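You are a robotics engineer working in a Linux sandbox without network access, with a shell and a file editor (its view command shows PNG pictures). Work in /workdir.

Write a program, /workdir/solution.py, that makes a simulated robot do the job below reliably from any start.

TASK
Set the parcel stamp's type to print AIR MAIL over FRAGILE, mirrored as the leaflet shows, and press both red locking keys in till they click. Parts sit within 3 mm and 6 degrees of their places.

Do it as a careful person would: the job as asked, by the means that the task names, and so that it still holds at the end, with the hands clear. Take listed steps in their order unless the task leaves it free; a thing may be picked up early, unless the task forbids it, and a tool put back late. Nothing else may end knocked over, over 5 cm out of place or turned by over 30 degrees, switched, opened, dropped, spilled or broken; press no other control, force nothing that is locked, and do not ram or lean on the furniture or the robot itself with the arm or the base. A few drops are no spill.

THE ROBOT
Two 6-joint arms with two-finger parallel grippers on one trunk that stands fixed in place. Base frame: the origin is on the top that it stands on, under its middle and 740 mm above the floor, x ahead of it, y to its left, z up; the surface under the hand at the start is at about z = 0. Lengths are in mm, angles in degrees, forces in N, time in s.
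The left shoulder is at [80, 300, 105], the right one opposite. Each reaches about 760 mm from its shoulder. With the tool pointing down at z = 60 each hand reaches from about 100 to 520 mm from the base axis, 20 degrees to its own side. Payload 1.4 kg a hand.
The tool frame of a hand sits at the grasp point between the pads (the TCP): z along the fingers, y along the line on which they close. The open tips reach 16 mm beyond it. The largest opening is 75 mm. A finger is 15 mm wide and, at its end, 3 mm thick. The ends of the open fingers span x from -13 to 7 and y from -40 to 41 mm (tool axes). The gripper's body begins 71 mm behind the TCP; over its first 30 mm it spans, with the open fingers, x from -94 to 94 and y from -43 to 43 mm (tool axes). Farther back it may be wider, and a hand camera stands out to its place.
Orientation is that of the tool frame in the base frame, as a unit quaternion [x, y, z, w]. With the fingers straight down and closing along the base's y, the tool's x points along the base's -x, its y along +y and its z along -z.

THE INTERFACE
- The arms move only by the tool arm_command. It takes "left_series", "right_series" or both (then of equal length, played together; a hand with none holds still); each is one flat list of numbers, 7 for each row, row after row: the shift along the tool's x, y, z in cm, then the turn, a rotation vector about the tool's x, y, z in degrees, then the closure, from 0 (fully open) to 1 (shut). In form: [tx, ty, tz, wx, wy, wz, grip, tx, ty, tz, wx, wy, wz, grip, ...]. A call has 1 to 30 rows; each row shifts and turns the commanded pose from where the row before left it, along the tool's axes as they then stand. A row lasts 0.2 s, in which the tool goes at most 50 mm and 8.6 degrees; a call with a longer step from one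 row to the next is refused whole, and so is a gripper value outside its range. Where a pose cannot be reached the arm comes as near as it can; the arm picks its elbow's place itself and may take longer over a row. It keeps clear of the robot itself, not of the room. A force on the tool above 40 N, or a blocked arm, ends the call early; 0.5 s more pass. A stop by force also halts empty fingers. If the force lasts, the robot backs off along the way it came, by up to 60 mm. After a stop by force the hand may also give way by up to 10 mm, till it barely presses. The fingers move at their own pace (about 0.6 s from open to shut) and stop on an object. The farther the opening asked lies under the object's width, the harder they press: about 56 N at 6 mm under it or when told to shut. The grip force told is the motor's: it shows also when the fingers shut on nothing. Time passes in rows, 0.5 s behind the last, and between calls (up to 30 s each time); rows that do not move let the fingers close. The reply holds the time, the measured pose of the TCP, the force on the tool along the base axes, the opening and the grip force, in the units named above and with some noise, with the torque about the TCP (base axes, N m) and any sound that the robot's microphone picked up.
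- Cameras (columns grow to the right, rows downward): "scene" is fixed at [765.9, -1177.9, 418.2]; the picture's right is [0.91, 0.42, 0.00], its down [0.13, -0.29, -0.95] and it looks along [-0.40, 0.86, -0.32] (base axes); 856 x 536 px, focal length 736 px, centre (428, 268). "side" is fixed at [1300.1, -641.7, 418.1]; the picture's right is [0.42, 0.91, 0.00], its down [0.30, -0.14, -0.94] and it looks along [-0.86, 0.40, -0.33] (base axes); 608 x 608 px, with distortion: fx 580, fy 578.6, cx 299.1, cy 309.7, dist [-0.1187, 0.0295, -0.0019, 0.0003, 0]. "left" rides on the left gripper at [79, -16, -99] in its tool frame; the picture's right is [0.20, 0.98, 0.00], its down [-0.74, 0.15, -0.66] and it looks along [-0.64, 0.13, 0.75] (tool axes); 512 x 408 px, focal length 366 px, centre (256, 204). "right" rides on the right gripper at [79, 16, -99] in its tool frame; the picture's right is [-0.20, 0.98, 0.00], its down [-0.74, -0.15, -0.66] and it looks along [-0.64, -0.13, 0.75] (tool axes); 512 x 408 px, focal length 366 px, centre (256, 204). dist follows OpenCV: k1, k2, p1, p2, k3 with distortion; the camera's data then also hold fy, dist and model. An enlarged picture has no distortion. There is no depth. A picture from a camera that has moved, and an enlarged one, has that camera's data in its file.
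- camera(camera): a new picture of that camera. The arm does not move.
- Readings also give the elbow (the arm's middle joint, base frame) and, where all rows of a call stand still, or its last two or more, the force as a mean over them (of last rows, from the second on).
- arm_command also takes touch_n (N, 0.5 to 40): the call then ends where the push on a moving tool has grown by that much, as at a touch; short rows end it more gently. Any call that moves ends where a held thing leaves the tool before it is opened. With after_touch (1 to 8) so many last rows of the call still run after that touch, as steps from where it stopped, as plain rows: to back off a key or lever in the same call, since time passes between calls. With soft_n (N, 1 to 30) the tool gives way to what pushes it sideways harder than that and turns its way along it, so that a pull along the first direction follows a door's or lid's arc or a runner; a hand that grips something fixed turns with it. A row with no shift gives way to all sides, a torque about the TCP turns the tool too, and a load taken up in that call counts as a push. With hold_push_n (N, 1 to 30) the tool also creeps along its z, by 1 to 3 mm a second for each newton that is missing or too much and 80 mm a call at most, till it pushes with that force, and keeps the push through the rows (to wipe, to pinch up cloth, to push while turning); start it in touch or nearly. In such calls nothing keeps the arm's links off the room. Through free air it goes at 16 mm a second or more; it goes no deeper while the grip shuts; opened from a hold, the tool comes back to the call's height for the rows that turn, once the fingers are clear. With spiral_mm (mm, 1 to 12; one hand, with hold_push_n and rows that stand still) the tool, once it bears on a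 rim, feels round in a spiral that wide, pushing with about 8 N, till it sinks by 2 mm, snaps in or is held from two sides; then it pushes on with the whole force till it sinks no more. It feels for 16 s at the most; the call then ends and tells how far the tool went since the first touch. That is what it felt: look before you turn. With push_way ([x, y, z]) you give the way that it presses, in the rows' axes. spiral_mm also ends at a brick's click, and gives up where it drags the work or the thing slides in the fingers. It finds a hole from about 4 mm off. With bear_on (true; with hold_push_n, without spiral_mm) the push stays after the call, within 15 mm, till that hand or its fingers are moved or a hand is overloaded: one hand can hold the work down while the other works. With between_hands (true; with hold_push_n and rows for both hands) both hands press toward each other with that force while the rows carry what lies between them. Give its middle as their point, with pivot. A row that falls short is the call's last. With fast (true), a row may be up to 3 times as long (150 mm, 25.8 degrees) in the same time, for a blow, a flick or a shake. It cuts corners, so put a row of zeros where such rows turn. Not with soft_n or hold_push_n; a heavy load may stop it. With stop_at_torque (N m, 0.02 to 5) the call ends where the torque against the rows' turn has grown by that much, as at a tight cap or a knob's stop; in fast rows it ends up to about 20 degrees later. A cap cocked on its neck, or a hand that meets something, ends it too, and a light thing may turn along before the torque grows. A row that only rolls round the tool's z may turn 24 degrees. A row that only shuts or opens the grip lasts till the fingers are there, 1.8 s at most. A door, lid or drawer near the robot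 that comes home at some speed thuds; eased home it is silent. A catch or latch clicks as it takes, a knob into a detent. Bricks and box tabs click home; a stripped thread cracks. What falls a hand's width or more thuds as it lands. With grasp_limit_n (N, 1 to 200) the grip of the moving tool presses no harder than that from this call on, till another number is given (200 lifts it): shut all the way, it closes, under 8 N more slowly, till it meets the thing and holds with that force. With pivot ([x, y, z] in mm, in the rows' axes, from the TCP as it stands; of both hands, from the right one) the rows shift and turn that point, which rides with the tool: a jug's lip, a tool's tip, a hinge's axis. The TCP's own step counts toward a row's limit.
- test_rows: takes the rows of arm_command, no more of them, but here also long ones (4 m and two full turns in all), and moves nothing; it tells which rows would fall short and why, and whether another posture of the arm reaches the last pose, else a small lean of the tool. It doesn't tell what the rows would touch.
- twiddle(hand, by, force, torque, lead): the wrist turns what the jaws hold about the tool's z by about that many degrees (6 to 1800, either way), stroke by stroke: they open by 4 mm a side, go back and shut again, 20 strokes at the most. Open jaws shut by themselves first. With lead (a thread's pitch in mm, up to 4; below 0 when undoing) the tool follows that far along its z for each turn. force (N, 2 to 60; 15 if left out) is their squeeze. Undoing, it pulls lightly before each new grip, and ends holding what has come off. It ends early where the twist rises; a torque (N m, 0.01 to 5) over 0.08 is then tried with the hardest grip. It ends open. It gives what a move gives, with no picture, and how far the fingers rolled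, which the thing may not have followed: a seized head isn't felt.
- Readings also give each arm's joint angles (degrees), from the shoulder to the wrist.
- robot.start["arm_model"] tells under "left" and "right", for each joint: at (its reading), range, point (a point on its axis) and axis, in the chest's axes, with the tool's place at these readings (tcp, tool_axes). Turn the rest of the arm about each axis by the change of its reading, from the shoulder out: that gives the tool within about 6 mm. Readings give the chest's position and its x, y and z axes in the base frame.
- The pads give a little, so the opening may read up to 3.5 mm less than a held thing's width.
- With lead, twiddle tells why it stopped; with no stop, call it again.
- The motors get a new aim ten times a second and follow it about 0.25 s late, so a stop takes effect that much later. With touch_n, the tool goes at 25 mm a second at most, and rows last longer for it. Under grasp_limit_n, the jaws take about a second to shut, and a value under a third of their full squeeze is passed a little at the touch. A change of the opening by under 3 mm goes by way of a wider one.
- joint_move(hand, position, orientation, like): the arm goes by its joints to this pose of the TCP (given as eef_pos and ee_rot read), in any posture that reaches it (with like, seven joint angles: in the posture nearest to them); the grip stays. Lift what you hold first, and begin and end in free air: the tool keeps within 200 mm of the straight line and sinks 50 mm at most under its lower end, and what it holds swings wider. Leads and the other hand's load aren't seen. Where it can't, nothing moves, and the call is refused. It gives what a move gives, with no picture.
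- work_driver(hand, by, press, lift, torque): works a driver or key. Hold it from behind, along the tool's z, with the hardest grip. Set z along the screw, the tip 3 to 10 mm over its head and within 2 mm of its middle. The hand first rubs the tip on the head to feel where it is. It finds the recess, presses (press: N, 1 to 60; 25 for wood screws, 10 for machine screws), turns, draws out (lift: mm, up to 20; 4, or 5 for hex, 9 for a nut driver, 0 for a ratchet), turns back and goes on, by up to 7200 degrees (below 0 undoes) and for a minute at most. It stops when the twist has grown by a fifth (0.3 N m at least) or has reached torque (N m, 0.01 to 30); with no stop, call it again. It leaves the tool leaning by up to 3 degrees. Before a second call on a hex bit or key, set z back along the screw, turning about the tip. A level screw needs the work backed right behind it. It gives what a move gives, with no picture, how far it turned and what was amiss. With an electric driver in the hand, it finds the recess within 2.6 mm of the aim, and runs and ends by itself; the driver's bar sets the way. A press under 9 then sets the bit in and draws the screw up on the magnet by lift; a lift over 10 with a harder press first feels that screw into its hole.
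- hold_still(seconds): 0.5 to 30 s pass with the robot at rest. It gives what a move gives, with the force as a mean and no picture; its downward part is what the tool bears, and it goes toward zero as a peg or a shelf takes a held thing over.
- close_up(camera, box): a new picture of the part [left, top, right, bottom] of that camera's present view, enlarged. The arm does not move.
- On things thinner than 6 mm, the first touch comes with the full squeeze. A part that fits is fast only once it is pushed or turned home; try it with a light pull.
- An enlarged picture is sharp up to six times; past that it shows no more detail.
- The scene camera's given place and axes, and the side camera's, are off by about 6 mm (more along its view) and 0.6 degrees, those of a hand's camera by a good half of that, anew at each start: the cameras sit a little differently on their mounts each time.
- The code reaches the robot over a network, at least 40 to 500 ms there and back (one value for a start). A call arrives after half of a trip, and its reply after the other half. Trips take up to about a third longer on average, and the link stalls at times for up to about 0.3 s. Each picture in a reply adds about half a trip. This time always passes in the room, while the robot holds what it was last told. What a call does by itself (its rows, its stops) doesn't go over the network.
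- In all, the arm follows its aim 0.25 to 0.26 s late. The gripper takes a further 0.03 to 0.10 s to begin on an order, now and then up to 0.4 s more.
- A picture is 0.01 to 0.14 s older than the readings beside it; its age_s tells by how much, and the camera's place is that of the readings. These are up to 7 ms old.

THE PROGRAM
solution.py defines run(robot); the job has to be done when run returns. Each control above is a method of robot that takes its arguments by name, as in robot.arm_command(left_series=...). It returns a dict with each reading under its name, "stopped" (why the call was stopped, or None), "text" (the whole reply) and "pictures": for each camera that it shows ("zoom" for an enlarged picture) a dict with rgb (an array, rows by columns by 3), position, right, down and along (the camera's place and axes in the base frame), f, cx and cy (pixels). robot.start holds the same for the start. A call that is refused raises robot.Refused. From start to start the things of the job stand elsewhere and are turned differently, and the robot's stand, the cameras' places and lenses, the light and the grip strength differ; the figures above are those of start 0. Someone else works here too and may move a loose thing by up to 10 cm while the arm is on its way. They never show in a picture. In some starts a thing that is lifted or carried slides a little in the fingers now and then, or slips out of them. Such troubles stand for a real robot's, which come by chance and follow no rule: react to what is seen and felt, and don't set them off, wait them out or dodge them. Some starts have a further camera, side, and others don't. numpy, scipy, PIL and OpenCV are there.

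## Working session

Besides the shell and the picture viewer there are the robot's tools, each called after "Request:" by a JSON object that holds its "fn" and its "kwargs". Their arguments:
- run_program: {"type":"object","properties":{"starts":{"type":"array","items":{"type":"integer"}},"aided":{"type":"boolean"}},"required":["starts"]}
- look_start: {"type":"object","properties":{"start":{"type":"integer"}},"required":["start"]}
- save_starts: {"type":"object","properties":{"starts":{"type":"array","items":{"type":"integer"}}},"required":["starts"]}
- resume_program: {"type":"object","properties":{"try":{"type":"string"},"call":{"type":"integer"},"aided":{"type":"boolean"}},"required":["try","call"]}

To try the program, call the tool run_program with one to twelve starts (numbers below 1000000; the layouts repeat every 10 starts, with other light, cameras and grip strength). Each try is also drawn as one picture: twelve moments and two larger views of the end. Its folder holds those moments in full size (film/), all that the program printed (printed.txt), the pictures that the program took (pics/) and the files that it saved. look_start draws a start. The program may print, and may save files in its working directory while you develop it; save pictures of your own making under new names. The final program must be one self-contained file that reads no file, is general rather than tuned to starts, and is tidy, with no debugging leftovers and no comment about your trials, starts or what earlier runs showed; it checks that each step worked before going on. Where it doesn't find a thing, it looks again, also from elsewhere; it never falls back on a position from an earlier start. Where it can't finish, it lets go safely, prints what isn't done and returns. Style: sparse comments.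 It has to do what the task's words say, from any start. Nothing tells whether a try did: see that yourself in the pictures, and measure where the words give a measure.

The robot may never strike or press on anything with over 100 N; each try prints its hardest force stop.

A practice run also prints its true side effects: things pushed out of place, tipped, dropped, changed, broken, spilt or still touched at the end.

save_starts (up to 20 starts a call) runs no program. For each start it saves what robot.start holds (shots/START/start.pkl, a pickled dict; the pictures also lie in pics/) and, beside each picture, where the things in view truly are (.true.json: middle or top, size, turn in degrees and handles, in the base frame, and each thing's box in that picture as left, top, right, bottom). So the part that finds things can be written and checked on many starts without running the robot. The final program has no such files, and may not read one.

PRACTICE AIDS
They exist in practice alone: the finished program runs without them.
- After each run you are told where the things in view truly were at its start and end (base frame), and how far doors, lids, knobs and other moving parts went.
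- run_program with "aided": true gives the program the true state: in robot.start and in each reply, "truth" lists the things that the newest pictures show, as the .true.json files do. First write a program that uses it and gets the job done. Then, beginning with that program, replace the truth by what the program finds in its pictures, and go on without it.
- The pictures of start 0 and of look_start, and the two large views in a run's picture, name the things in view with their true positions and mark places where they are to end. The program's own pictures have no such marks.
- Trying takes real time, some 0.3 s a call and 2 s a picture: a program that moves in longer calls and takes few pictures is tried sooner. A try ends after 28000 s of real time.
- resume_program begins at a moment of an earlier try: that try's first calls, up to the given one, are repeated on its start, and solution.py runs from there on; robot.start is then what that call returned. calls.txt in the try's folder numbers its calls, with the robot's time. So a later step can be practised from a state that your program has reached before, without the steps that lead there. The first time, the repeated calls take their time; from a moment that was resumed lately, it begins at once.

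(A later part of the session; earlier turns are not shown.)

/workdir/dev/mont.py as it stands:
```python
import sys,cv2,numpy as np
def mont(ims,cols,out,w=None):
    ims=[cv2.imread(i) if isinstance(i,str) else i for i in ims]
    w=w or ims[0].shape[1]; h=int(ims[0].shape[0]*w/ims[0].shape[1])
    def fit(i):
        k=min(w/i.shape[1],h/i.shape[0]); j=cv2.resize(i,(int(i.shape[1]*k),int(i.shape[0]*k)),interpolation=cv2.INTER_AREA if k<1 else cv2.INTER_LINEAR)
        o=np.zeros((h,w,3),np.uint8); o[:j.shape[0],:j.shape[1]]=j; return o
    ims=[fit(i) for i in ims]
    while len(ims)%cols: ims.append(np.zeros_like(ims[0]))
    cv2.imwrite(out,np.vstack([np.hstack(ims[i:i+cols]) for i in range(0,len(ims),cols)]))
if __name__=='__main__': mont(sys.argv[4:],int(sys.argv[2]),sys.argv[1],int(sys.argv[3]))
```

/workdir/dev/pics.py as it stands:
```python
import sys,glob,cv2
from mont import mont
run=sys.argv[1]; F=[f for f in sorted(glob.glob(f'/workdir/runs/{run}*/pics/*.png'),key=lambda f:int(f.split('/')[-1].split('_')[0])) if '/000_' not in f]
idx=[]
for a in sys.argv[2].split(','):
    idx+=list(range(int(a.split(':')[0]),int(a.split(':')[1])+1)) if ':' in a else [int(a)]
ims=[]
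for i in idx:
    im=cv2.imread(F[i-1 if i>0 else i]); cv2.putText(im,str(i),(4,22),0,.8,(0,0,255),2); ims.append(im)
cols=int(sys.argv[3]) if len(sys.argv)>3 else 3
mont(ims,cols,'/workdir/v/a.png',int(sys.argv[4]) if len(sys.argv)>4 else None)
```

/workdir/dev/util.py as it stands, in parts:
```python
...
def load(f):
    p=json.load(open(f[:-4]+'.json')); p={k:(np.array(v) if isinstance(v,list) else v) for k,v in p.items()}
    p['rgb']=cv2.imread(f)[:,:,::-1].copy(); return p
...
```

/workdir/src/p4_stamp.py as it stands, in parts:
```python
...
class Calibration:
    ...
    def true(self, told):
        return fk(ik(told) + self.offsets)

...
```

View /workdir/v/a.png

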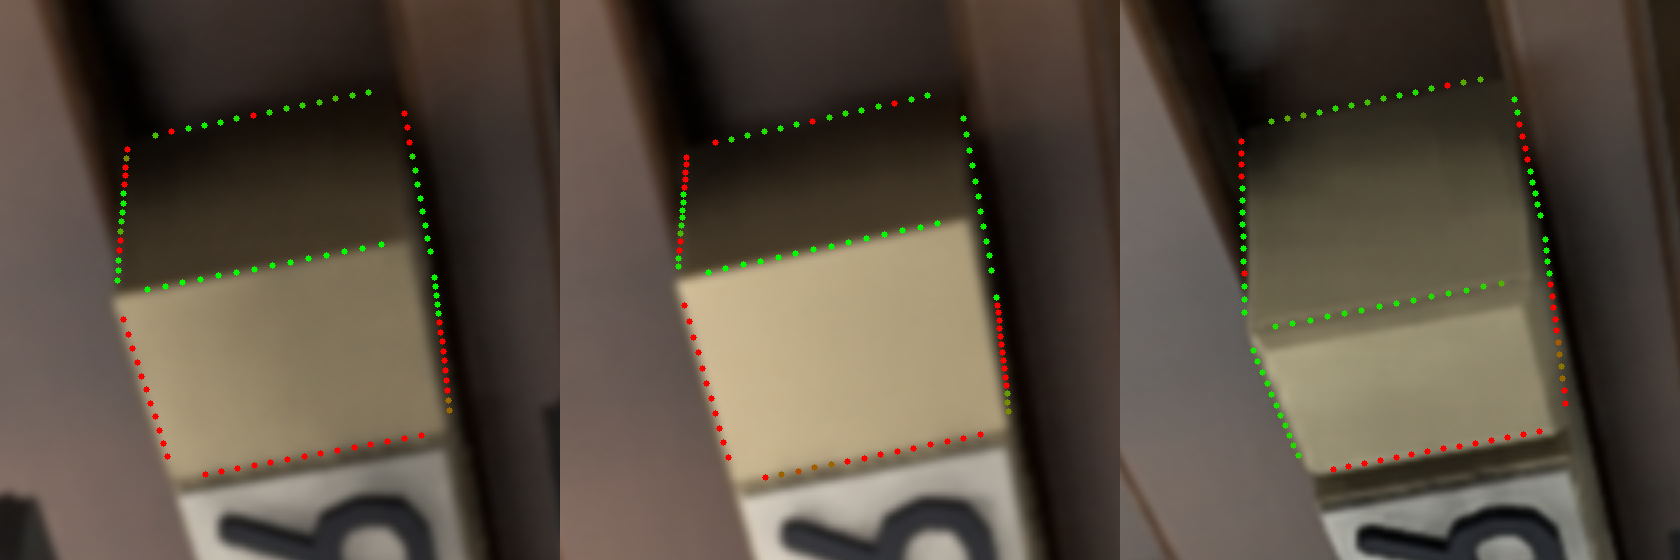

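```bash
cd /workdir/dev; grep -n "blank" ../runs/049_start65/notes.txt | cut -c1-140 | head -50; python3 - <<'E'
import json,glob
for s in range(20):
    seen={}
    for f in glob.glob(f'/workdir/shots/{s}/pics/*.true.json'):
        d=json.load(open(f)); d=d if isinstance(d,list) else d.get('things',d)
        for x in d:
            if ('block' in x['name'] or 'key' in x['name']) and (x.get('tilt') or 'blank' in x['name']): seen[x['name'][:9]+str(x['centre'])]=x.get('tilt')
    print(s,seen)
E
```

```text
63:[115 c334 58s] find blank None@[753, -293, 11] y+ yaw133
71:[119 c355 71s] find blank None@[646, -267, 10] y+ yaw133
81:[123 c384 93s] find blank None@[524, -340, 11] z- yaw128
91:[129 c406 96s] find blank blank@[314, -323, 10] z+ yaw40
92:[129 c407 96s] plan blank rank0 final=True b0.15 p24>24 o36 e2.0 look9
93:[130 c410 97s] reread True blank@[314, -324, 10] y- yaw40 -0.5
94:[131 c412 97s] plan blank rank0 final=False b0.86 p36>-33 o21 e1.5 look9
95:[132 c415 97s] reread True blank@[314, -324, 9] y- yaw39 -1.1
96:[133 c417 98s] plan blank rank0 final=False b0.86 p36>-33 o21 e1.3 look9
97:[134 c420 98s] reread True blank@[314, -326, 9] y- yaw39 -0.9
100:[136 c431 98s] put_down blank@[334, -395, 11] z+ yaw-20
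101:[136 c431 98s] find blank blank@[334, -395, 11] z+ yaw-20
102:[136 c432 98s] plan blank rank0 final=True b0.15 p24>24 o36 e2.0 look9
103:[137 c435 99s] reread True blank@[338, -394, 9] z+ yaw-19 -1.1
104:[139 c438 99s] plan blank rank0 final=True b0.15 p24>24 o36 e2.0 look9
105:[140 c441 100s] reread True blank@[337, -394, 9] z+ yaw-19 -1.4
113:[144 c469 101s] stands blank True [-3.1  0.2  0. ] q 0.61
0 {'blank typ[416.0, -588.0, 11.0]': 0}
1 {'blank typ[423.0, -437.0, 11.0]': 0}
2 {'blank typ[369.0, -578.0, 11.0]': 0}
3 {'blank typ[213.0, -396.0, 11.0]': 0}
4 {'blank typ[784.0, -253.0, 11.0]': 0}
5 {'blank typ[747.0, -307.0, 11.0]': 0, 'letter m [505.0, -464.0, 8.0]': 90, 'letter l [651.0, -584.0, 8.0]': 90, 'letter g [224.0, -156.0, 10.0]': 90}
6 {'letter i [164.0, 29.0, 8.0]': 90, 'letter r [578.0, -371.0, 21.0]': 8, 'blank typ[491.0, -553.0, 11.0]': 0}
7 {'blank typ[618.0, -291.0, 11.0]': 0, 'letter e [47.0, -114.0, 10.0]': 90, 'locking k[622.0, -608.0, 10.0]': 90}
8 {'blank typ[315.0, -198.0, 11.0]': 0, 'letter f [126.0, 95.0, 10.0]': 90}
9 {'blank typ[272.0, -376.0, 11.0]': 0, 'locking k[274.0, -552.0, 19.0]': 3}
10 {'letter a [253.0, -107.0, 21.0]': 11, 'blank typ[416.0, -588.0, 11.0]': 0}
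11 {'blank typ[423.0, -437.0, 11.0]': 0}
12 {'blank typ[369.0, -578.0, 11.0]': 0}
13 {'blank typ[213.0, -396.0, 11.0]': 0}
14 {'blank typ[784.0, -253.0, 11.0]': 0}
15 {'blank typ[747.0, -307.0, 11.0]': 0, 'letter m [505.0, -464.0, 8.0]': 90, 'letter l [651.0, -584.0, 8.0]': 90, 'letter g [224.0, -156.0, 10.0]': 90}
16 {'letter i [164.0, 29.0, 8.0]': 90, 'letter r [578.0, -371.0, 21.0]': 8, 'blank typ[491.0, -553.0, 11.0]': 0}
17 {'blank typ[618.0, -291.0, 11.0]': 0, 'letter e [47.0, -114.0, 10.0]': 90, 'locking k[622.0, -608.0, 10.0]': 90}
18 {'blank typ[315.0, -198.0, 11.0]': 0, 'letter f [126.0, 95.0, 10.0]': 90}
19 {'blank typ[272.0, -376.0, 11.0]': 0, 'locking k[274.0, -552.0, 19.0]': 3}
```

```bash
cd /workdir/dev; sed -n 63,106p ../runs/049_start65/notes.txt | cut -c1-150; python3 pics.py 049_start65 116,120,124,130,132,134,137,140,141 5 380
```

```text
[115 c334 58s] find blank None@[753, -293, 11] y+ yaw133
[115 c335 63s] plan None rank2 final=False b-1.38 p55>55 o39 e1.5 look9 LOOSE skew23 [  3.  66.  40.  21. 108.  37.] [-106.   28.]
[116 c339 64s] reread True None@[745, -300, 18] y+ yaw134 7.6
[118 c342 69s] plan None rank2 final=False b-1.25 p55>55 o44 e2.0 look9 LOOSE skew19 [  3.  65.  41.  22. 113.  41.] [-106.   28.]
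[119 c346 69s] reread True None@[745, -304, 17] y+ yaw132 7.2
[119 c350 69s] check_hold 0.73 18.8 [10.8 -0.  15.9] [ 0. 90.  0.]
[119 c352 70s] check_hold 0.73 18.8 [10.8 -0.  15.9] [ 0. 90.  0.]
[119 c355 70s] put_down None@[646, -267, 10] y+ yaw133
[119 c355 71s] find blank None@[646, -267, 10] y+ yaw133
[119 c356 71s] plan None rank1 final=False b0.00 p46>31 o32 e2.0 look9
[120 c360 72s] reread True None@[646, -264, 17] y+ yaw138 6.5
[121 c368 90s] plan None rank2 final=False b-0.41 p47>47 o37 e2.0 look9 LOOSE skew11 [ -2.  45.  73.  21.  65. -34.] [-121.  -70.]
[122 c371 91s] reread True None@[646, -261, 16] y+ yaw139 5.5
[122 c376 91s] check_hold 0.73 15.1 [ 6.8  0.  13.4] [ 1. 89. -0.]
[122 c378 91s] check_hold 0.73 15.1 [ 6.8  0.  13.4] [ 1. 89. -0.]
[122 c381 91s] put_down None@[524, -335, 10] y+ yaw138
[123 c384 92s] reread True None@[524, -340, 11] y+ yaw128 0.5
[123 c384 92s] inspect None@[524, -340, 11] y+ yaw128 [(0, 1), (1, 1), (2, -1), (2, 1)]
[123 c384 93s] find blank None@[524, -340, 11] z- yaw128
[123 c385 93s] plan None rank0 final=False b0.94 p42>-33 o32 e2.0 look9
[124 c388 94s] reread True None@[525, -337, 12] z- yaw129 1.7
[125 c390 94s] plan None rank0 final=False b0.94 p42>-33 o32 e2.0 look9
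[126 c393 95s] reread True None@[524, -336, 13] z- yaw129 2.4
[127 c397 95s] check_hold 1.84 14.9 [ 1.9 -0.1 16.1] [  0.   0. -90.]
[128 c400 95s] check_hold 1.88 14.9 [ 1.9 -0.2 16.2] [ -0. -74. -16.]
[128 c403 95s] put_down None@[310, -322, 10] y- yaw40
[129 c406 96s] reread True None@[314, -323, 10] y- yaw40 0.0
[129 c406 96s] inspect None@[314, -323, 10] y- yaw40 [(0, 1), (1, -1), (1, 1), (2, -1), (2, 1)]
[129 c406 96s] find blank blank@[314, -323, 10] z+ yaw40
[129 c407 96s] plan blank rank0 final=True b0.15 p24>24 o36 e2.0 look9
[130 c410 97s] reread True blank@[314, -324, 10] y- yaw40 -0.5
[131 c412 97s] plan blank rank0 final=False b0.86 p36>-33 o21 e1.5 look9
[132 c415 97s] reread True blank@[314, -324, 9] y- yaw39 -1.1
[133 c417 98s] plan blank rank0 final=False b0.86 p36>-33 o21 e1.3 look9
[134 c420 98s] reread True blank@[314, -326, 9] y- yaw39 -0.9
[135 c425 98s] check_hold 1.59 15.3 [ 0.4  0.3 15.7] [  0. -89.   2.]
[136 c428 98s] check_hold 1.8 15.2 [-0.5  0.2 17.1] [  0. -21.  69.]
[136 c431 98s] put_down blank@[334, -395, 11] z+ yaw-20
[136 c431 98s] find blank blank@[334, -395, 11] z+ yaw-20
[136 c432 98s] plan blank rank0 final=True b0.15 p24>24 o36 e2.0 look9
[137 c435 99s] reread True blank@[338, -394, 9] z+ yaw-19 -1.1
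[139 c438 99s] plan blank rank0 final=True b0.15 p24>24 o36 e2.0 look9
[140 c441 100s] reread True blank@[337, -394, 9] z+ yaw-19 -1.4
[141 c447 100s] check_hold 1.86 18.9 [-0.2  0.3 17.3] [ 3.  0. 87.]
```

View /workdir/v/a.png

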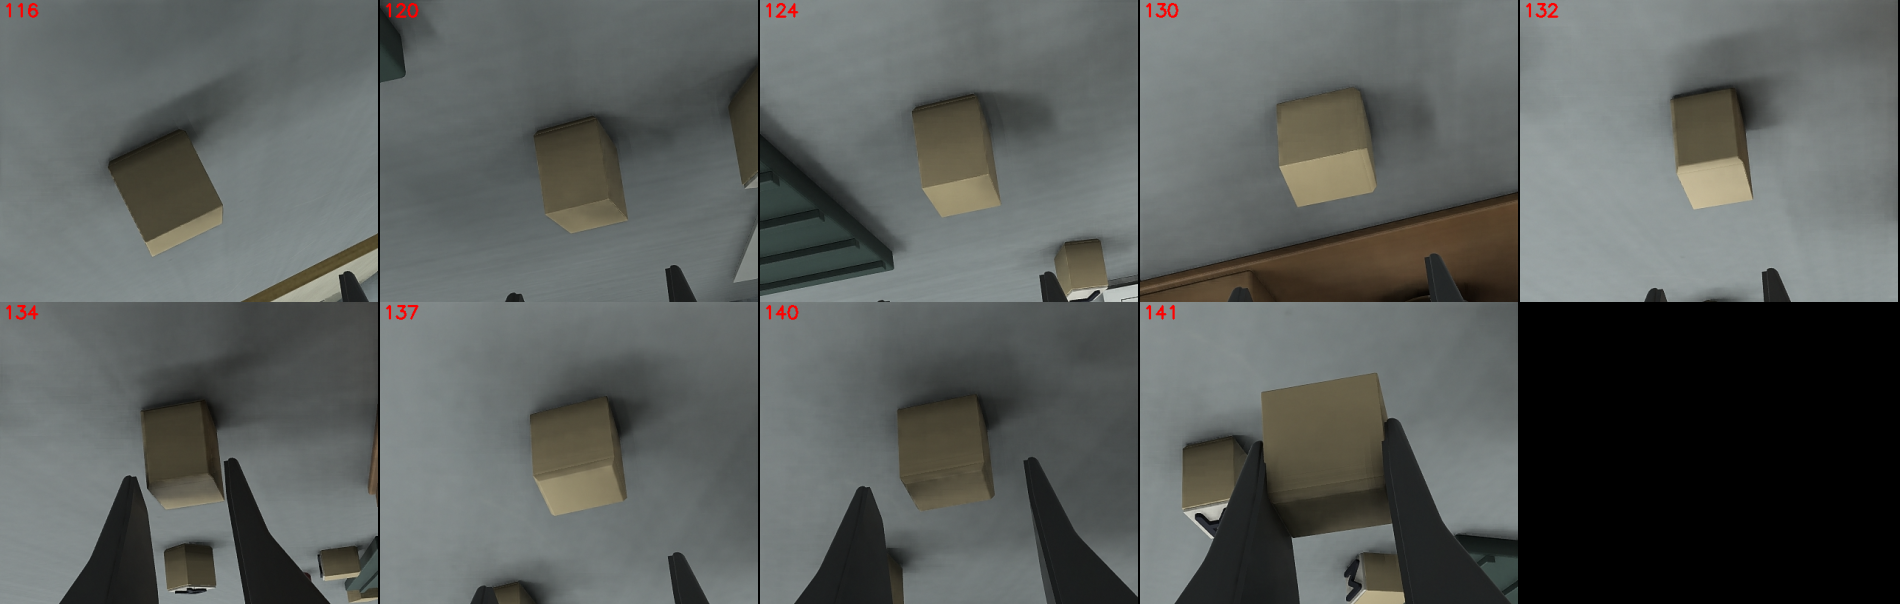

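```bash
cd /workdir; wc -l src/*; ls dev; ls runs | tail -20
```

```text
    72 src/p1_geom.py
    62 src/p2_kin.py
   173 src/p3_view.py
   193 src/p4_stamp.py
   302 src/p5_parts.py
    92 src/p6_room.py
   136 src/p7_arm.py
   396 src/p8_scene.py
   431 src/p91_hand.py
   267 src/p92_set.py
   155 src/p93_run.py
  2279 total
armfit.py
build.py
ck.py
core0.py
dbg.py
e10.py
e11.py
e12.py
e13.py
e14.py
e15.py
e16.py
e17.py
e18.py
e19.py
e2.py
e20.py
e21.py
e22.py
e23.py
e24.py
e25.py
e26.py
e3.py
e4.py
e5.py
e6.py
e7.py
e8.py
e9.py
ed.py
faces.pkl
fing.py
fing2.py
foot.pkl
kin0.py
layouts.pkl
lib.py
mock.py
mont.py
ov.py
pics.py
set1.pkl
src_bak1
src_bak2
src_bak3
src_bak4
src_bak5
src_bak6
src_bak7
t1.py
t_blk.py
t_cal.py
t_cal2.py
t_cal3.py
t_dims.py
t_drag.py
t_e.py
t_far.py
t_far10.py
t_far11.py
t_far2.py
t_far3.py
t_far4.py
t_far5.py
t_far6.py
t_far7.py
t_far8.py
t_far9.py
t_font.py
t_foot.py
t_foot2.py
t_foot3.py
t_foot4.py
t_gap.py
t_hid.py
t_hold.py
t_ins.py
t_ins2.py
t_k.py
t_key.py
t_key2.py
t_key3.py
t_key4.py
t_key5.py
t_lay.py
t_m.py
t_map.py
t_meas.py
t_meas2.py
t_meas3.py
t_meas4.py
t_near.py
t_pink.py
t_plan.py
t_probe.py
t_reach.py
t_read.py
t_rr.py
t_set.py
t_set2.py
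t_set3.py
t_shape.py
t_st.py
t_tmp.py
t_wd.py
t_x.py
t_y.py
t_z.py
util.py
vis0.py
vis1.py
vis2.py
watch.py
040_start41
041_start50
041_start52
041_start53
041_start57
043_start52
044_start52
045_start52
046_start52
047_start52
048_start52
049_start50
049_start52
049_start53
049_start61
049_start64
049_start65
049_start66
049_start68
049_start69
```

```bash
cd /workdir; cat src/p5_parts.py src/p8_scene.py
```

```text
# ---------------------------------------------------------------- type blocks and keys

# A part's frame lies in the middle of its body: x along the row, y toward its letter's head, z out of its face.
KEY, BLANK = "key", "blank"
TYPE_SIZE, KEY_SIZE, LETTER_RISE = np.array([16., 20, 21]), np.array([14., 20, 20]), 2
ANY_TILT = (8, 8, 5, 8, 8, 8)
HALO = .1  # a part's colour seems to reach this far beyond it
BEVEL, PLATE = [(-.3, 0), (0, -.3)], [(0, -.3), (-.35, .35)]  # profiles of edges
TYPE_FOOT, KEY_FOOT = [(-1, 0), (0, -1.5)], [(-1.4, 0), (0, -2.3)]
SPINE, BOWL = [(1, -1), (1, 1)], [(1, 1), (-.2, 1), (-.8, .78), (-1, .45), (-.8, .13), (-.2, -.05), (1, -.05)]
STROKES = {  # mirrored, as on the type; T, Y and P are spares
    "A": [[(-1.04, -1), (0, 1), (1.04, -1)], [(-.7, -.38), (.7, -.38)]],
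    "E": [[(-.92, 1), (.92, 1), (.92, -1), (-.92, -1)], [(.92, 0), (-.5, 0)]],
    "F": [[(-.92, 1), (.92, 1), (.92, -1)], [(.92, 0), (-.5, 0)]],
    "G": [[(-.9, .52), (-.55, .87), (0, 1), (.55, .87), (.93, .45), (1.04, 0), (.93, -.45), (.55, -.87), (0, -1),
           (-.55, -.87), (-.95, -.5), (-.95, -.12), (-.1, -.12)]],
    "I": [[(0, -1), (0, 1)]],
    "L": [[(-.92, -1), (.92, -1), (.92, 1)]],
    "M": [[(1.16, -1), (1.16, 1), (0, -.4), (-1.16, 1), (-1.16, -1)]],
    "P": [SPINE, BOWL],
    "R": [SPINE, BOWL, [(0, -.05), (-1, -1)]],
    "T": [[(0, -1), (0, 1)], [(-1.1, 1), (1.1, 1)]],
    "Y": [[(0, -1), (0, 0)], [(-1.05, 1), (0, 0), (1.05, 1)]]}
LETTER_HALF, STROKE_WIDTH = np.array([4.5, 6.6]), 2


def size_of(kind):
    return KEY_SIZE if kind == KEY else TYPE_SIZE


def face_corners(size, axis, side):
    return np.roll([(side, -1, -1), (side, 1, -1), (side, 1, 1), (side, -1, 1)], axis, 1) * size / 2


def facing_sides(size, eye, least=0.):
    return [(axis, side) for axis in range(3) for side in (-1, 1) if side * eye[axis] - size[axis] / 2 > least * norm(eye)]


def foot_of(size):
    return KEY_FOOT if size is KEY_SIZE else TYPE_FOOT


def cuboid_edges(size, lettered):
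    profiles = {(2, -1): foot_of(size), (2, 1): PLATE if lettered else BEVEL}

    def edges(eye):
        wide, found = facing_sides(size, eye, .08 if size is KEY_SIZE else 0), []  # a key's gloss hides grazed faces
        for first, second in itertools.combinations(itertools.product(range(3), (-1, 1)), 2):
            (a, s), (b, t), shown = first, second, [first in wide, second in wide]
            if a == b or not any(shown):
                continue
            across = np.eye(3)[[a, b]] * [[s], [t]]
            corner = across.sum(0) * (size / 2 + HALO)
            sight = across @ (eye - corner) / norm(across @ (eye - corner))
            profile = np.array(profiles.get(second, BEVEL))
            outward = sight[::-1] * np.where(shown, -1, 1)
            offset, bare = profile[(profile @ outward).argmax()], across[1 - shown.index(True)]
            if lettered and second == (2, 1) and shown[1]:
                if sight[0] < -.55:
                    continue  # the letter stands out over this edge
                offset, bare = ((-.3, 0), across[1]) if sight[0] > .15 else (offset, UNKNOWN)
            elif all(shown):
                if abs(sight).min() < .2 or second == (2, -1):
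                    continue
                offset, bare = profile.mean(0), UNKNOWN
            along = np.eye(3)[3 - a - b] * (size / 2 - 1.5)
            found.append((corner + offset @ across - along, corner + offset @ across + along, bare))
        return np.array(found, float)
    return edges


def part_colours(view, white, sheen=False):
    """How much each pixel looks like a block's bare side, and like a key; with `sheen`, a pink rim counts as key."""
    red, yellow, _ = view.tint(white)
    tan = np.clip((yellow - .07) / .08, 0, 1) * np.clip((.6 * yellow + .08 - red) / .06, 0, 1)
    key = np.clip((red - abs(yellow) - .3) / .15, 0, 1)
    if sheen:
        rim = cv2.blur(key, (int(view.f / 9),) * 2) > .03
        key = np.maximum(key, rim * np.clip((red - abs(yellow) - .12) / .08, 0, 1))
    return tan, key


def turned_faces(faces, turn):
    return {(int(abs(turn[axis]).argmax()), int(side * turn[axis].sum())) for axis, side in faces}


class Part:
    """A block or key. `kind` is None for a block that has shown no letter; `bare` holds the faces seen without one."""

    def __init__(self, kind, T):
        self.kind, self.T, self.bare = kind, T, set()
        self.setbacks = self.looks = 0

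    @property
    def size(self):
        return size_of(self.kind)

    @property
    def place(self):
        return self.T[:3, 3]

    @property
    def bottom(self):
        return self.place[2] - abs(self.T[2, :3]) @ self.size / 2

    @property
    def yaw(self):
        """The heading of its level edges, modulo 90 degrees."""
        return heading(self.T[:, abs(self.T[2, :3]).argmin()])

    def at(self, T):
        return Part(self.kind, T)

    def box(self):
        return self.T, -self.size / 2, self.size / 2 + (0, 0, 0 if self.kind in (KEY, BLANK) else LETTER_RISE)

    def corners(self):
        return apply(self.T, corners(*self.box()[1:]))

    def frames(self):
        """The poses in which the part is just the same."""
        return [self.T @ pose(rz(turn)) for turn in ((0, 180) if self.kind in (KEY, BLANK, "I") else (0,))]

    def unseen_faces(self):
        """The normals of the faces that may still bear a letter, the most upward first."""
        faces = [side * self.T[:3, axis] for axis in (1, 2) for side in (-1, 1) if (axis, side) not in self.bare]
        return np.array(sorted(faces, key=lambda normal: -normal[2])).reshape(-1, 3)

    def face_toward(self, way):
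        """Takes that side for its face which looks most nearly this way."""
        turn = max((rx(roll).round() for roll in (0, 90, 180, 270)), key=lambda R: way @ self.T[:3, :3] @ R[:, 2])
        self.T, self.bare = self.T @ pose(turn), turned_faces(self.bare, turn)

    def adopt(self, reading):
        """Takes over a new reading, and keeps what is known of hidden faces if it lies as before."""
        turn = (reading.T[:3, :3].T @ self.T[:3, :3]).round()
        same = abs(turn[0, 0]) == 1 and norm(turn @ turn.T - np.eye(3)) < .1
        shown = turned_faces(reading.bare, turn)
        if reading.kind in (None, KEY) and same and (self.kind in (None, BLANK, KEY) or (2, 1) not in shown):
            self.T, self.bare = reading.T @ pose(turn), self.bare | shown
        else:
            self.kind, self.T, self.bare = reading.kind, reading.T, reading.bare


def paint(canvas, uv, value):
    cv2.fillConvexPoly(canvas, (uv * 16).round().astype(np.int32), value, shift=4)


def colour_pattern(uv_of, shape, size, eye, lettered):
    """Weights that reward a part's colour on its bare faces and count it against the letter's face and the rim."""
    pattern = np.zeros(shape, np.float32)
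    paint(pattern, cv2.convexHull(uv_of(corners(-size / 2 - 1.5, size / 2 + 1.5)).astype(np.float32))[:, 0], -.5)
    for face in facing_sides(size, eye):
        paint(pattern, uv_of(face_corners(size, *face)), -1 if lettered and face == (2, 1) else 2)
    return pattern


def resting_turns(is_key, leaning):
    """The ways in which a part may lie: its turn, whether a letter shows, and the headings to try."""
    if leaning:
        rests = [(turn(a), False) for turn in (rx, ry, lambda a: ry(90) @ rz(a)) for a in (20, 45, 70)]
        if not is_key:
            rests += [(turn(a), True) for turn in (rx, ry) for a in (20, 45, 70, 110)]
            rests += [(ry(90) @ rz(a), True) for a in (20, 45, 70, 110, 135, 160)]
        return [(rest, lettered, np.arange(0, 360, 15)) for rest, lettered in rests]
    rests = [(np.eye(3), False, 180), (ry(90), False, 90 if is_key else 180)]
    if not is_key:
        rests += [(rx(90), False, 180), (np.eye(3), True, 180), (ry(90), True, 360), (rx(90), True, 360)]
    return [(rest, lettered, np.arange(0, period, 7.5)) for rest, lettered, period in rests]


def rough_poses(view, colour, seed, level, is_key, reach, leaning=False):
    """Poses (with whether a letter shows) of a part resting at some level near a point, by its colour alone."""
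    size, fine, half = size_of(KEY if is_key else None), 1.7, 36
    middle = view.project(seed)
    seed = view.on_level(middle, level + 10)
    ratio, span = view.scale(seed) / fine, half + int(reach * fine)
    grid = middle + np.moveaxis(np.mgrid[-span:span + 1, -span:span + 1][::-1], 0, -1) * ratio
    patch = .5 + sample(cv2.GaussianBlur((colour - .5) * view.free, (0, 0), ratio / 2), grid)
    found = []
    for rest, lettered, turns in resting_turns(is_key, leaning):
        tries = []
        for turn in turns:
            T = pose(rz(turn) @ rest, seed)
            eye = apply(inv(T), view.eye)
            if lettered and (2, 1) not in facing_sides(size, eye):
                continue
            pattern = colour_pattern(lambda points: half + (view.project(apply(T, points)) - middle) / ratio,
                                     (2 * half + 1,) * 2, size, eye, lettered)
            _, score, _, at = cv2.minMaxLoc(cv2.matchTemplate(patch, pattern, cv2.TM_CCORR) - float((pattern == 2).sum()))
            T[:3, 3] = view.on_level(middle + (np.array(at) + half - span) * ratio, level + abs(rest[2]) @ size / 2)
            tries.append((score, turn, T))
        tries.sort(key=lambda t: -t[0])
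        others = [t for t in tries if abs(wrap(t[1] - tries[0][1], turns[1] * len(turns))) > 25]
        found += [(score, T, lettered) for score, _, T in tries[:1] + others[:1]]
    found.sort(key=lambda f: -f[0])
    return [(T, lettered) for score, T, lettered in found[:14] if score > max(0, .7 * found[0][0] - 30)]


def colour_match(view, colour, T, size, lettered):
    pattern = colour_pattern(lambda points: view.project(apply(T, points)), colour.shape, size,
                             apply(inv(T), view.eye), lettered) * view.free
    bare = (pattern == 2).sum()
    return ((pattern * colour).sum() - bare) / (bare + 15 * view.scale(T[:3, 3]) ** 2)


def spill(view, colour, T, size):
    """How much of a part's colour lies in a ring around it."""
    points, px = apply(T, corners(-size / 2, size / 2)), view.scale(T[:3, 3])
    ring = (view.outline(points, 6 * px) - view.outline(points, 2 * px)) * view.free
    return (colour * ring).sum() / max(1, ring.sum())


def face_picture(view, T):
    """The brightness of a block's face at the letter's height, four pixels to the mm, x to the right and y up."""
    y, x = np.mgrid[9.5:-9.6:-.25, -7.5:7.6:.25]
    return sample(view.log[..., 1], view.project(apply(T, np.dstack([x, y, 0 * x + TYPE_SIZE[2] / 2 + LETTER_RISE / 2]))))


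def fit_cuboid(view, colour, T, size, lettered, doubt=(8, 8, 5, .6, .6, 8), axes=np.eye(3)):
    px = view.scale(T[:3, 3])
    return Fit(view, T, cuboid_edges(size, lettered), [max(2.5, px * mm) for mm in (2.5, 1.6, 1.1, .8, .7)], 1.2,
               doubt, axes, max(1, .3 * px), cv2.GaussianBlur(colour, (0, 0), 1.5))


def read_letter(view, T):
    """The letter on a block's face and the block's pose with y toward the letter's head; None if unclear."""
    face = np.exp(face_picture(view, T))
    eye = apply(inv(T), view.eye) - (0, 0, TYPE_SIZE[2] / 2)
    sweep = np.clip(eye[:2] / max(eye[2], 1), -3, 3) * LETTER_RISE / 2
    readings = []
    for letter, strokes in STROKES.items():
        for way in (1,) if letter == "I" else (1, -1):
            drawn = np.ones((71, 55), np.float32)
            for stroke, along in itertools.product(strokes, np.linspace(-1, 1, 5)):
                uv = (way * np.array(stroke) * LETTER_HALF + along * sweep) * (4, -4) + (27, 35)
                cv2.polylines(drawn, [(uv * 16).round().astype(np.int32)], False, 0, int(4 * STROKE_WIDTH), shift=4)
            match = cv2.matchTemplate(face, cv2.GaussianBlur(drawn, (0, 0), 1.2), cv2.TM_CCOEFF_NORMED).max()
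            readings.append((match, letter, way))
    (best, letter, way), (second, _, _) = sorted(readings)[:-3:-1]
    ink, ground = np.percentile(face[8:-8, 8:-8], (8, 92))
    in_sight = view.sees(apply(T, face_corners(TYPE_SIZE * (.7, .8, 1), 2, 1))).all() and eye[2] > .35 * norm(eye)
    if in_sight and best > .78 and best - second > .05 and ink < .6 * ground:
        return letter, T @ pose(rz(90 - 90 * way))
    return None


def read_part(view, white, seed, level, is_key, expected, leaning=False):
    """The part that best explains a close-up near a point, or None. It takes less to confirm an expected one."""
    colour, size = part_colours(view, white, level < 30)[is_key], size_of(KEY if is_key else None)
    best, found = (1.15, .9)[expected] + .2 * leaning, None
    for T, lettered in rough_poses(view, colour, seed, level, is_key, 12 if expected else 16, leaning):
        fit = fit_cuboid(view, colour, T, size, lettered)
        if leaning:
            fit = fit_cuboid(view, colour, fit_cuboid(view, colour, T, size, lettered, ANY_TILT).T, size, lettered, ANY_TILT)
        elif fit.quality() < .8 and level > 3:  # it may rest on a rib or a rail
            tilted = fit_cuboid(view, colour, T, size, lettered, ANY_TILT)
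            fit = tilted if tilted.quality() > max(.75, fit.quality() + .15) else fit
        letter = read_letter(view, fit.T) if lettered else None
        score = fit.quality() + colour_match(view, colour, fit.T, size, lettered) + (.25 if letter else -.1 * lettered)
        if score > best and fit.seen.mean() > .6 and (letter or fit.quality() - spill(view, colour, fit.T, size) > .55):
            best, found = score, Part(*letter or (KEY if is_key else None, fit.T))
            for face in facing_sides(size, apply(inv(found.T), view.eye), .25):
                points = apply(found.T, face_corners(size - 4 * (1 - np.eye(3)[face[0]]), *face))
                points = np.vstack([points, (points + points.mean(0)) / 2, points.mean(0)])
                if (sample(colour * view.free, view.project(points)) > .5).mean() > .8:
                    found.bare.add(face)
    return found


def find_foot(view, white, part):
    """The pose of a key or a blank, rolled so that its chamfered foot lies where the picture shows it."""
    colour, px = part_colours(view, white, part.bottom < 30)[part.kind == KEY], view.scale(part.place)

    def merit(T):
        fit = Fit(view, T, cuboid_edges(part.size, False), [max(2.5, px * mm) for mm in (2, 1.4, 1, .7, .5)], 1.2,
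                  (4, 4, 4, 1, 1, 3), near=max(.7, .15 * px), colour=cv2.GaussianBlur(colour, (0, 0), 1.5))
        return fit.quality() + .08 * (T is part.T) - .1 * (T[2, 2] < -.5)

    best = max([part.T] + [part.T @ pose(rx(roll)) for roll in (90, 180, 270)], key=merit)
    return fit_cuboid(view, colour, best, part.size, False).T


def fit_held(view, white, part):
    """The pose of a part between the fingers, in the tool's frame, and how well that explains the picture."""
    colour, lettered, best = part_colours(view, white)[part.kind == KEY], part.kind in STROKES, (0, part.T)
    axes = view.hand[:3, :3] @ ry(heading(-view.hand[2, 2::-2]))  # z the way in which it may have slid
< truncated lines 290-430 >
... in range(4)], 42)
                if fully_seen(fit) and stamp_merit(fit) > 1.1 * stamp_merit(search_stamp(view, [fit.T @ pose(rz(180))], 0)):
                    return fit
        raise Setback("the stamp is not in sight")

    def calibrate(self):
        arm, fits, views = self.arm, [self.find_stamp()], []
        self.stamp, _ = arm.calibration.solve(fits)
        behind = pose(rz(heading(self.stamp[:3, 3] - BASE) - 90), (*self.stamp[:2, 3], 0))
        self.leaflet = leaflet_boxes(behind @ shift(y=110), 500)
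        boxes, postures = self.obstacles(), []
        for _ in range(4000):
            R = rz(heading(self.stamp[:3, 3] - BASE)) @ rot(self.rng.uniform(-1, 1, 3) * (35, 35, 0)) @ DOWN
            R = R @ rz(self.rng.uniform(-100, 100))
            T = self.facing(self.stamp[:3, 3], R, self.rng.uniform(215, 330))
            if (R @ GAZE)[2] < -.7 and T[2, 3] > 125 and self.roomy(T, boxes, 35):
                postures.append(ik(T))
            if len(postures) == 300:
                break
        used = [ik(arm.T)]
        while len(fits) < 14 and len(used) < min(24, len(postures)):
            spread = norm((np.array(postures)[:, None] - used) * (1, 1, 1, 1, 1, .35), axis=2).min(1)
            used.append(postures[spread.argmax()])
            if not self.reaches(fk(used[-1])):
                continue
            views.append(arm.look())
            fit = search_stamp(views[-1], [self.stamp], 30 if len(fits) < 5 else 12)
            if fully_seen(fit):
                fits.append(fit)
                self.stamp, _ = arm.calibration.solve(fits)
        if len(fits) < 6:
            raise Setback("the stamp cannot be measured")
        self.stamp, misfits = arm.calibration.solve(fits)
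        fits = [fit for fit, misfit in zip(fits, misfits) if misfit < 2.5 * np.median(misfits)]
        self.stamp, _ = arm.calibration.solve(fits, finger_tips(views))
        return views

    def find_leaflet(self, views):
        for azimuth in (20, 50, -10, 80):
            if self.reaches(polar(azimuth, min(300, norm(self.stamp[:2, 3] - BASE[:2]) + 30), 260, 30)):
                views = views + [self.arm.look()]
        views = [self.arm.locate(view) for view in views]
        for view in views:
            for box in STAMP_BOXES:
                view.hide(apply(self.stamp, corners(*box)), 4)
        self.white = table_colour(views)
        T, share = search_leaflet(views[-4:], self.stamp)
        if share > .45:
            self.leaflet = leaflet_boxes(T)

    def in_sight(self, view, points, boxes):
        """Which points a view shows near enough, from a fair angle, and unhidden."""
        ray = points - view.eye
        slope = -ray[:, 2] / norm(ray, axis=1)
        good = (norm(ray, axis=1) < 560) & (slope > .45) & (slope < .94) & (ray @ view.T[:3, 2] > 50)
        for offset in ((14, 0, 0), (-14, 0, 0), (0, 14, 0), (0, -14, 0)):
            if good.any():
                good[good] = view.sees(points[good] + view.T[:3, :3] @ offset)
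        good[good] = ~boxes.screens(view.eye, points[good])
        return good

    def note_trays(self, view, boxes):
        red, _, bright = view.tint(self.white)
        points = self.cells.reshape(-1, 3) + (0, 0, TRAY_TOP - 2)
        seen = self.in_sight(view, points, boxes)
        green = sample(((red < -.06) & (bright < -.25)).astype(np.float32), view.project(points[seen]))
        self.green.reshape(-1)[seen] += 2 * green - .7
        mask = cv2.morphologyEx((self.green > 0).astype(np.uint8), cv2.MORPH_CLOSE, np.ones((3, 3)))
        count, labels = cv2.connectedComponents(mask)
        self.trays = []
        for cells in (self.cells[labels == i] for i in range(1, count)):
            (x, y), size, turn = cv2.minAreaRect(cells[:, :2].astype(np.float32))
            if len(cells) > 12 and max(size) < 420:
                half = np.array(size) / 2 + CELL / 3
                self.trays.append((pose(rz(turn), (x, y, 0)), (*-half, 0), (*half, TRAY_TOP - 1)))

    def on_stamp(self, point):
        return point[2] > STAMP_TOP / 2 and (abs(apply(inv(self.stamp), point)[:2]) < np.add(STAMP_HALF, 14)).all()

    def level_at(self, point):
        if self.on_stamp(point):
            return STAMP_TOP - CHANNEL_DEPTH / 2
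        return TRAY_TOP if self.trays and Boxes(self.trays).distance(np.array([(*point[:2], 4)]))[0] < -3.9 else 0

    def close_up(self, point, but=None):
        """An enlarged picture of a point, with what is known to stand before it masked."""
        near = self.arm.zoom(point, 75)
        around = point + corners((-8, -8, -5), (8, 8, 8))
        red, yellow, _ = near.tint(self.white)
        wood = ((red > .17) & (red > .6 * yellow) & (red < abs(yellow) + .3)).astype(np.uint8)
        for T, lo, hi in self.obstacles(but).boxes:
            if not self.on_stamp(point) if T is self.stamp else norm(T[:3, 3] - point) > 15 and hi[2] > TRAY_TOP - 1:
                if Boxes([(T, lo, hi)]).screens(near.eye, around).any():
                    mask = near.outline(apply(T, corners(lo, hi)))
                    if T is self.stamp:
                        mask &= cv2.dilate(cv2.morphologyEx(wood, cv2.MORPH_OPEN, np.ones((3, 3))), np.ones((7, 7)))
                    near.free &= 1 - mask
        return near

    def read(self, view, point, level, is_key, expected=None):
        """The part near a point, or None. From afar its distance is told best by what it rests on."""
        part = read_part(view, self.white, point, level, is_key, bool(expected))
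        if not part and self.obstacles(expected).distance(point[None])[0] < 28:
            part = read_part(view, self.white, point, level, is_key, bool(expected), leaning=True)
        if part and norm(part.place - view.eye) > 230 and not self.on_stamp(part.place):
            ray = part.place - view.eye
            part.T[:3, 3] += ray / ray[2] * (self.level_at(part.place) - part.bottom)
        return part

    def record(self, reading):
        """Enters a reading as the part known at that place, or as a new one."""
        alike = [part for part in self.parts if (part.kind == KEY) == (reading.kind == KEY)
                 and norm(part.place - reading.place) < (15 if part.kind != reading.kind or not part.kind else 18)]
        if not alike:
            self.parts.append(reading)
            return reading
        part = min(alike, key=lambda part: norm(part.place - reading.place))
        part.adopt(reading)
        return part

    def observe(self, view, on_stamp=False):
        """Brings the trays and the loose parts up to date with a wide picture: those on the table, or on the stamp."""
        boxes = Boxes(self.fixtures())
        self.note_trays(view, boxes)
        self.unseen &= ~self.in_sight(view, self.spots, boxes)
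        for is_key, colour in enumerate(part_colours(view, self.white)):
            fresh = (colour > .5).astype(np.uint8) & view.free
            for part in [part for part in self.parts if (part.kind == KEY) == is_key]:
                scale = view.scale(part.place)
                if (fresh & view.outline(part.corners(), 7 * scale)).sum() < 8 * scale ** 2:
                    if self.in_sight(view, part.place[None], self.obstacles(part))[0]:
                        self.lose(part)
            if on_stamp:
                fresh &= view.outline(apply(self.stamp, corners(np.r_[STAMP_HALF, 0], -np.r_[STAMP_HALF, 0])))
            tried = []
            for _ in range(14):
                for part in self.parts + self.set_parts():
                    fresh &= 1 - view.outline(part.corners(), 6 * view.scale(part.place))
                seeds = [seed for seed in self.seeds(view, fresh, boxes, on_stamp) if all(norm(seed - t) > 8 for t in tried)]
                if not seeds:
                    break
                tried.append(seeds[0])
                reading = self.read(self.close_up(seeds[0]), seeds[0], self.level_at(seeds[0]), is_key)
                if reading:
                    self.record(reading)

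    def seeds(self, view, mask, boxes, on_stamp):
        """Where patches of a part's colour and size lie, nearest first."""
        _, _, stats, middles = cv2.connectedComponentsWithStats(cv2.morphologyEx(mask, cv2.MORPH_OPEN, np.ones((2, 2))))
        found = []
        for (_, _, width, height, area), middle in zip(stats[1:], middles[1:]):
            seed = view.on_level(middle, self.level_at(view.on_level(middle, STAMP_TOP if on_stamp else 16)) + 10)
            scale, inside = view.scale(seed), (middle > 8).all() and (middle < np.array(mask.shape[::-1]) - 8).all()
            if (inside and area > 35 * scale ** 2 and max(width, height) < 85 * scale and norm(seed - view.eye) < 600
                    and norm(seed - BASE) < 830 and seed[0] > -10 and not boxes.screens(view.eye, seed[None])[0]):
                found.append(seed)
        return sorted(found, key=lambda seed: norm(seed - view.eye))

    def lose(self, part, reach=135):
        """Forgets a part, and that the table around it has been searched."""
        if part in self.parts:
            self.parts.remove(part)
        self.unseen |= norm((self.spots - part.place)[:, :2], axis=1) < reach
        self.focus = part.place

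    def viewpoints(self, targets, nearest, farthest, count=160):
        """Safe poses, drawn at random, that have one of the targets in the picture."""
        boxes, found = self.obstacles(), []
        for _ in range(8 * count):
            target = targets[self.rng.integers(len(targets))]
            R = polar(heading(target - BASE), 0, 0, *self.rng.uniform((-25, -110), (55, 110)))[:3, :3]
            R = rot(np.r_[target[:2] - BASE[:2], 0] / norm(target[:2] - BASE[:2]) * self.rng.uniform(-35, 35)) @ R
            T = self.facing(target, R, self.rng.uniform(nearest, farthest))
            if T[2, 3] > 70 and norm(T[:2, 3] - BASE[:2]) < 560 and ik(T)[2] > 45 and self.roomy(T, boxes):
                found.append(T)
                if len(found) == count:
                    break
        return found

    def visit(self, poses, worth):
        """Goes to the pose whose picture would be worth most; False if none is worth anything."""
        here = ik(self.arm.goal)
        rated = [(worth(self.arm.imagine(T)) / (1 + abs(ik(T) - here).max() / 300), T) for T in poses]
        return any(value > 0 and self.reaches(T) for value, T in sorted(rated, key=lambda r: -r[0])[:5])

    def search(self, least=0.):
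        """Looks at more of the table, first near the stamp or the last loss; False if no view would add so many spots."""
        boxes = Boxes(self.fixtures())
        spots = self.spots[self.unseen & (boxes.distance(self.spots) > 6)]
        weights = np.exp(-(norm(spots - (self.stamp[:3, 3] if self.focus is None else self.focus), axis=1) / 400) ** 2)
        if not len(spots):
            return False
        poses = self.viewpoints(self.rng.choice(spots, 200, p=weights / weights.sum()), 220, 480)
        if not self.visit(poses, lambda view: weights @ self.in_sight(view, spots, boxes) - least):
            return False
        self.observe(self.arm.look())
        return True

    def reread(self, part, lenient=False):
        """Measures a part anew; False if it is not there. If lenient, its colour in its place is proof enough."""
        view = self.close_up(part.place, part)
        reading = self.read(view, part.place, max(0, part.bottom), part.kind == KEY, part)
        if reading is None or norm(reading.place - part.place) > 25:
            whole = view.outline(part.corners())
            colour = part_colours(view, self.white)[part.kind == KEY][whole & view.free > 0]
            return lenient and (len(colour) < whole.sum() / 4 or colour.mean() > .25)
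        if any(other is not part and norm(other.place - reading.place) < 10 for other in self.parts):
            return False
        part.adopt(reading)
        ray = part.place - view.eye
        if part.kind in (KEY, BLANK) and norm(ray) < min(230, 2 * abs(ray @ part.T[:3, 0])):  # only its wide side tells
            part.T = find_foot(view, self.white, part)
        return True

    def examine(self, part, merit=lambda way, distance: min(way[2], .7) / distance ** 2):
        """Measures a part from a place where nothing hides it; False if there is no such place."""
        boxes = self.obstacles(part)
        core, rim = (part.place + corners((-half, -half, -4), (half, half, 8)) for half in (7, 16))

        def worth(view):
            ray = view.eye - part.place
            if ray[2] < .35 * norm(ray) or boxes.screens(view.eye, core).any():
                return 0
            return (1.5 - boxes.screens(view.eye, rim).mean()) * merit(ray / norm(ray), norm(ray))

        if not self.visit(self.viewpoints([part.place], 190, 400, 300), worth):
            return False
        if not self.reread(part):
            self.lose(part)
        return True

    def inspect(self, part):
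        """Looks for a block's letter on the faces not seen yet; False if no view shows more."""
        normals = part.unseen_faces()
        part.looks += 1
        if part.looks > 4 or not (normals[:, 2] > -.5).any():
            return False
        return self.examine(part, lambda way, _: (normals @ way - .42).clip(0, .25).sum())

    def view_stamp(self):
        """A picture of the whole stamp from a new side, and the stamp's pose in it."""
        top = apply(self.stamp, list(itertools.product((-90, -30, 30, 90), (-45, 45), [16])))
        boxes, last = Boxes(robot_boxes() + self.leaflet), self.arm.imagine(self.arm.T).eye

        def worth(view):
            way = view.eye - top.mean(0)
            return self.in_sight(view, top, boxes).mean() ** 4 * way[2] ** 2 / norm(way) ** 2.5 * min(90, norm(view.eye - last))

        for nearest in (230, 300, 370):
            if not self.visit(self.viewpoints([self.stamp[:3, 3]], nearest, nearest + 70, 300), worth):
                continue
            view = self.arm.look()
            bare = self.without_parts(view)
            fit, patch = search_stamp(bare, [self.stamp], 6), wood_patch(view, self.white)
            if fit.quality() < .6 and len(patch) > 1000:
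                turn = wrap(grain_heading(view, patch) - heading(self.stamp[:, 0]), 90)
                guess = pose(rz(turn) @ self.stamp[:3, :3], np.median(view.on_level(patch, STAMP_TOP), 0))
                fit = search_stamp(view, [guess], 42)
            if fit.quality() >= .6:
                if gap(fit.T, self.stamp)[0] > 7:
                    self.stamp = pose(rz(heading(fit.T[:, 0])), (*fit.T[:2, 3], STAMP_TOP))
                return view, fit.T
        raise Setback("the stamp is not in sight")

    def without_parts(self, view):
        bare = copy.copy(view)
        for part in self.set_parts() + self.parts + ([self.held.at(view.hand @ self.held.T)] if self.held else []):
            bare.hide(part.corners(), 2 * view.scale(self.stamp[:3, 3]))
        return bare
```

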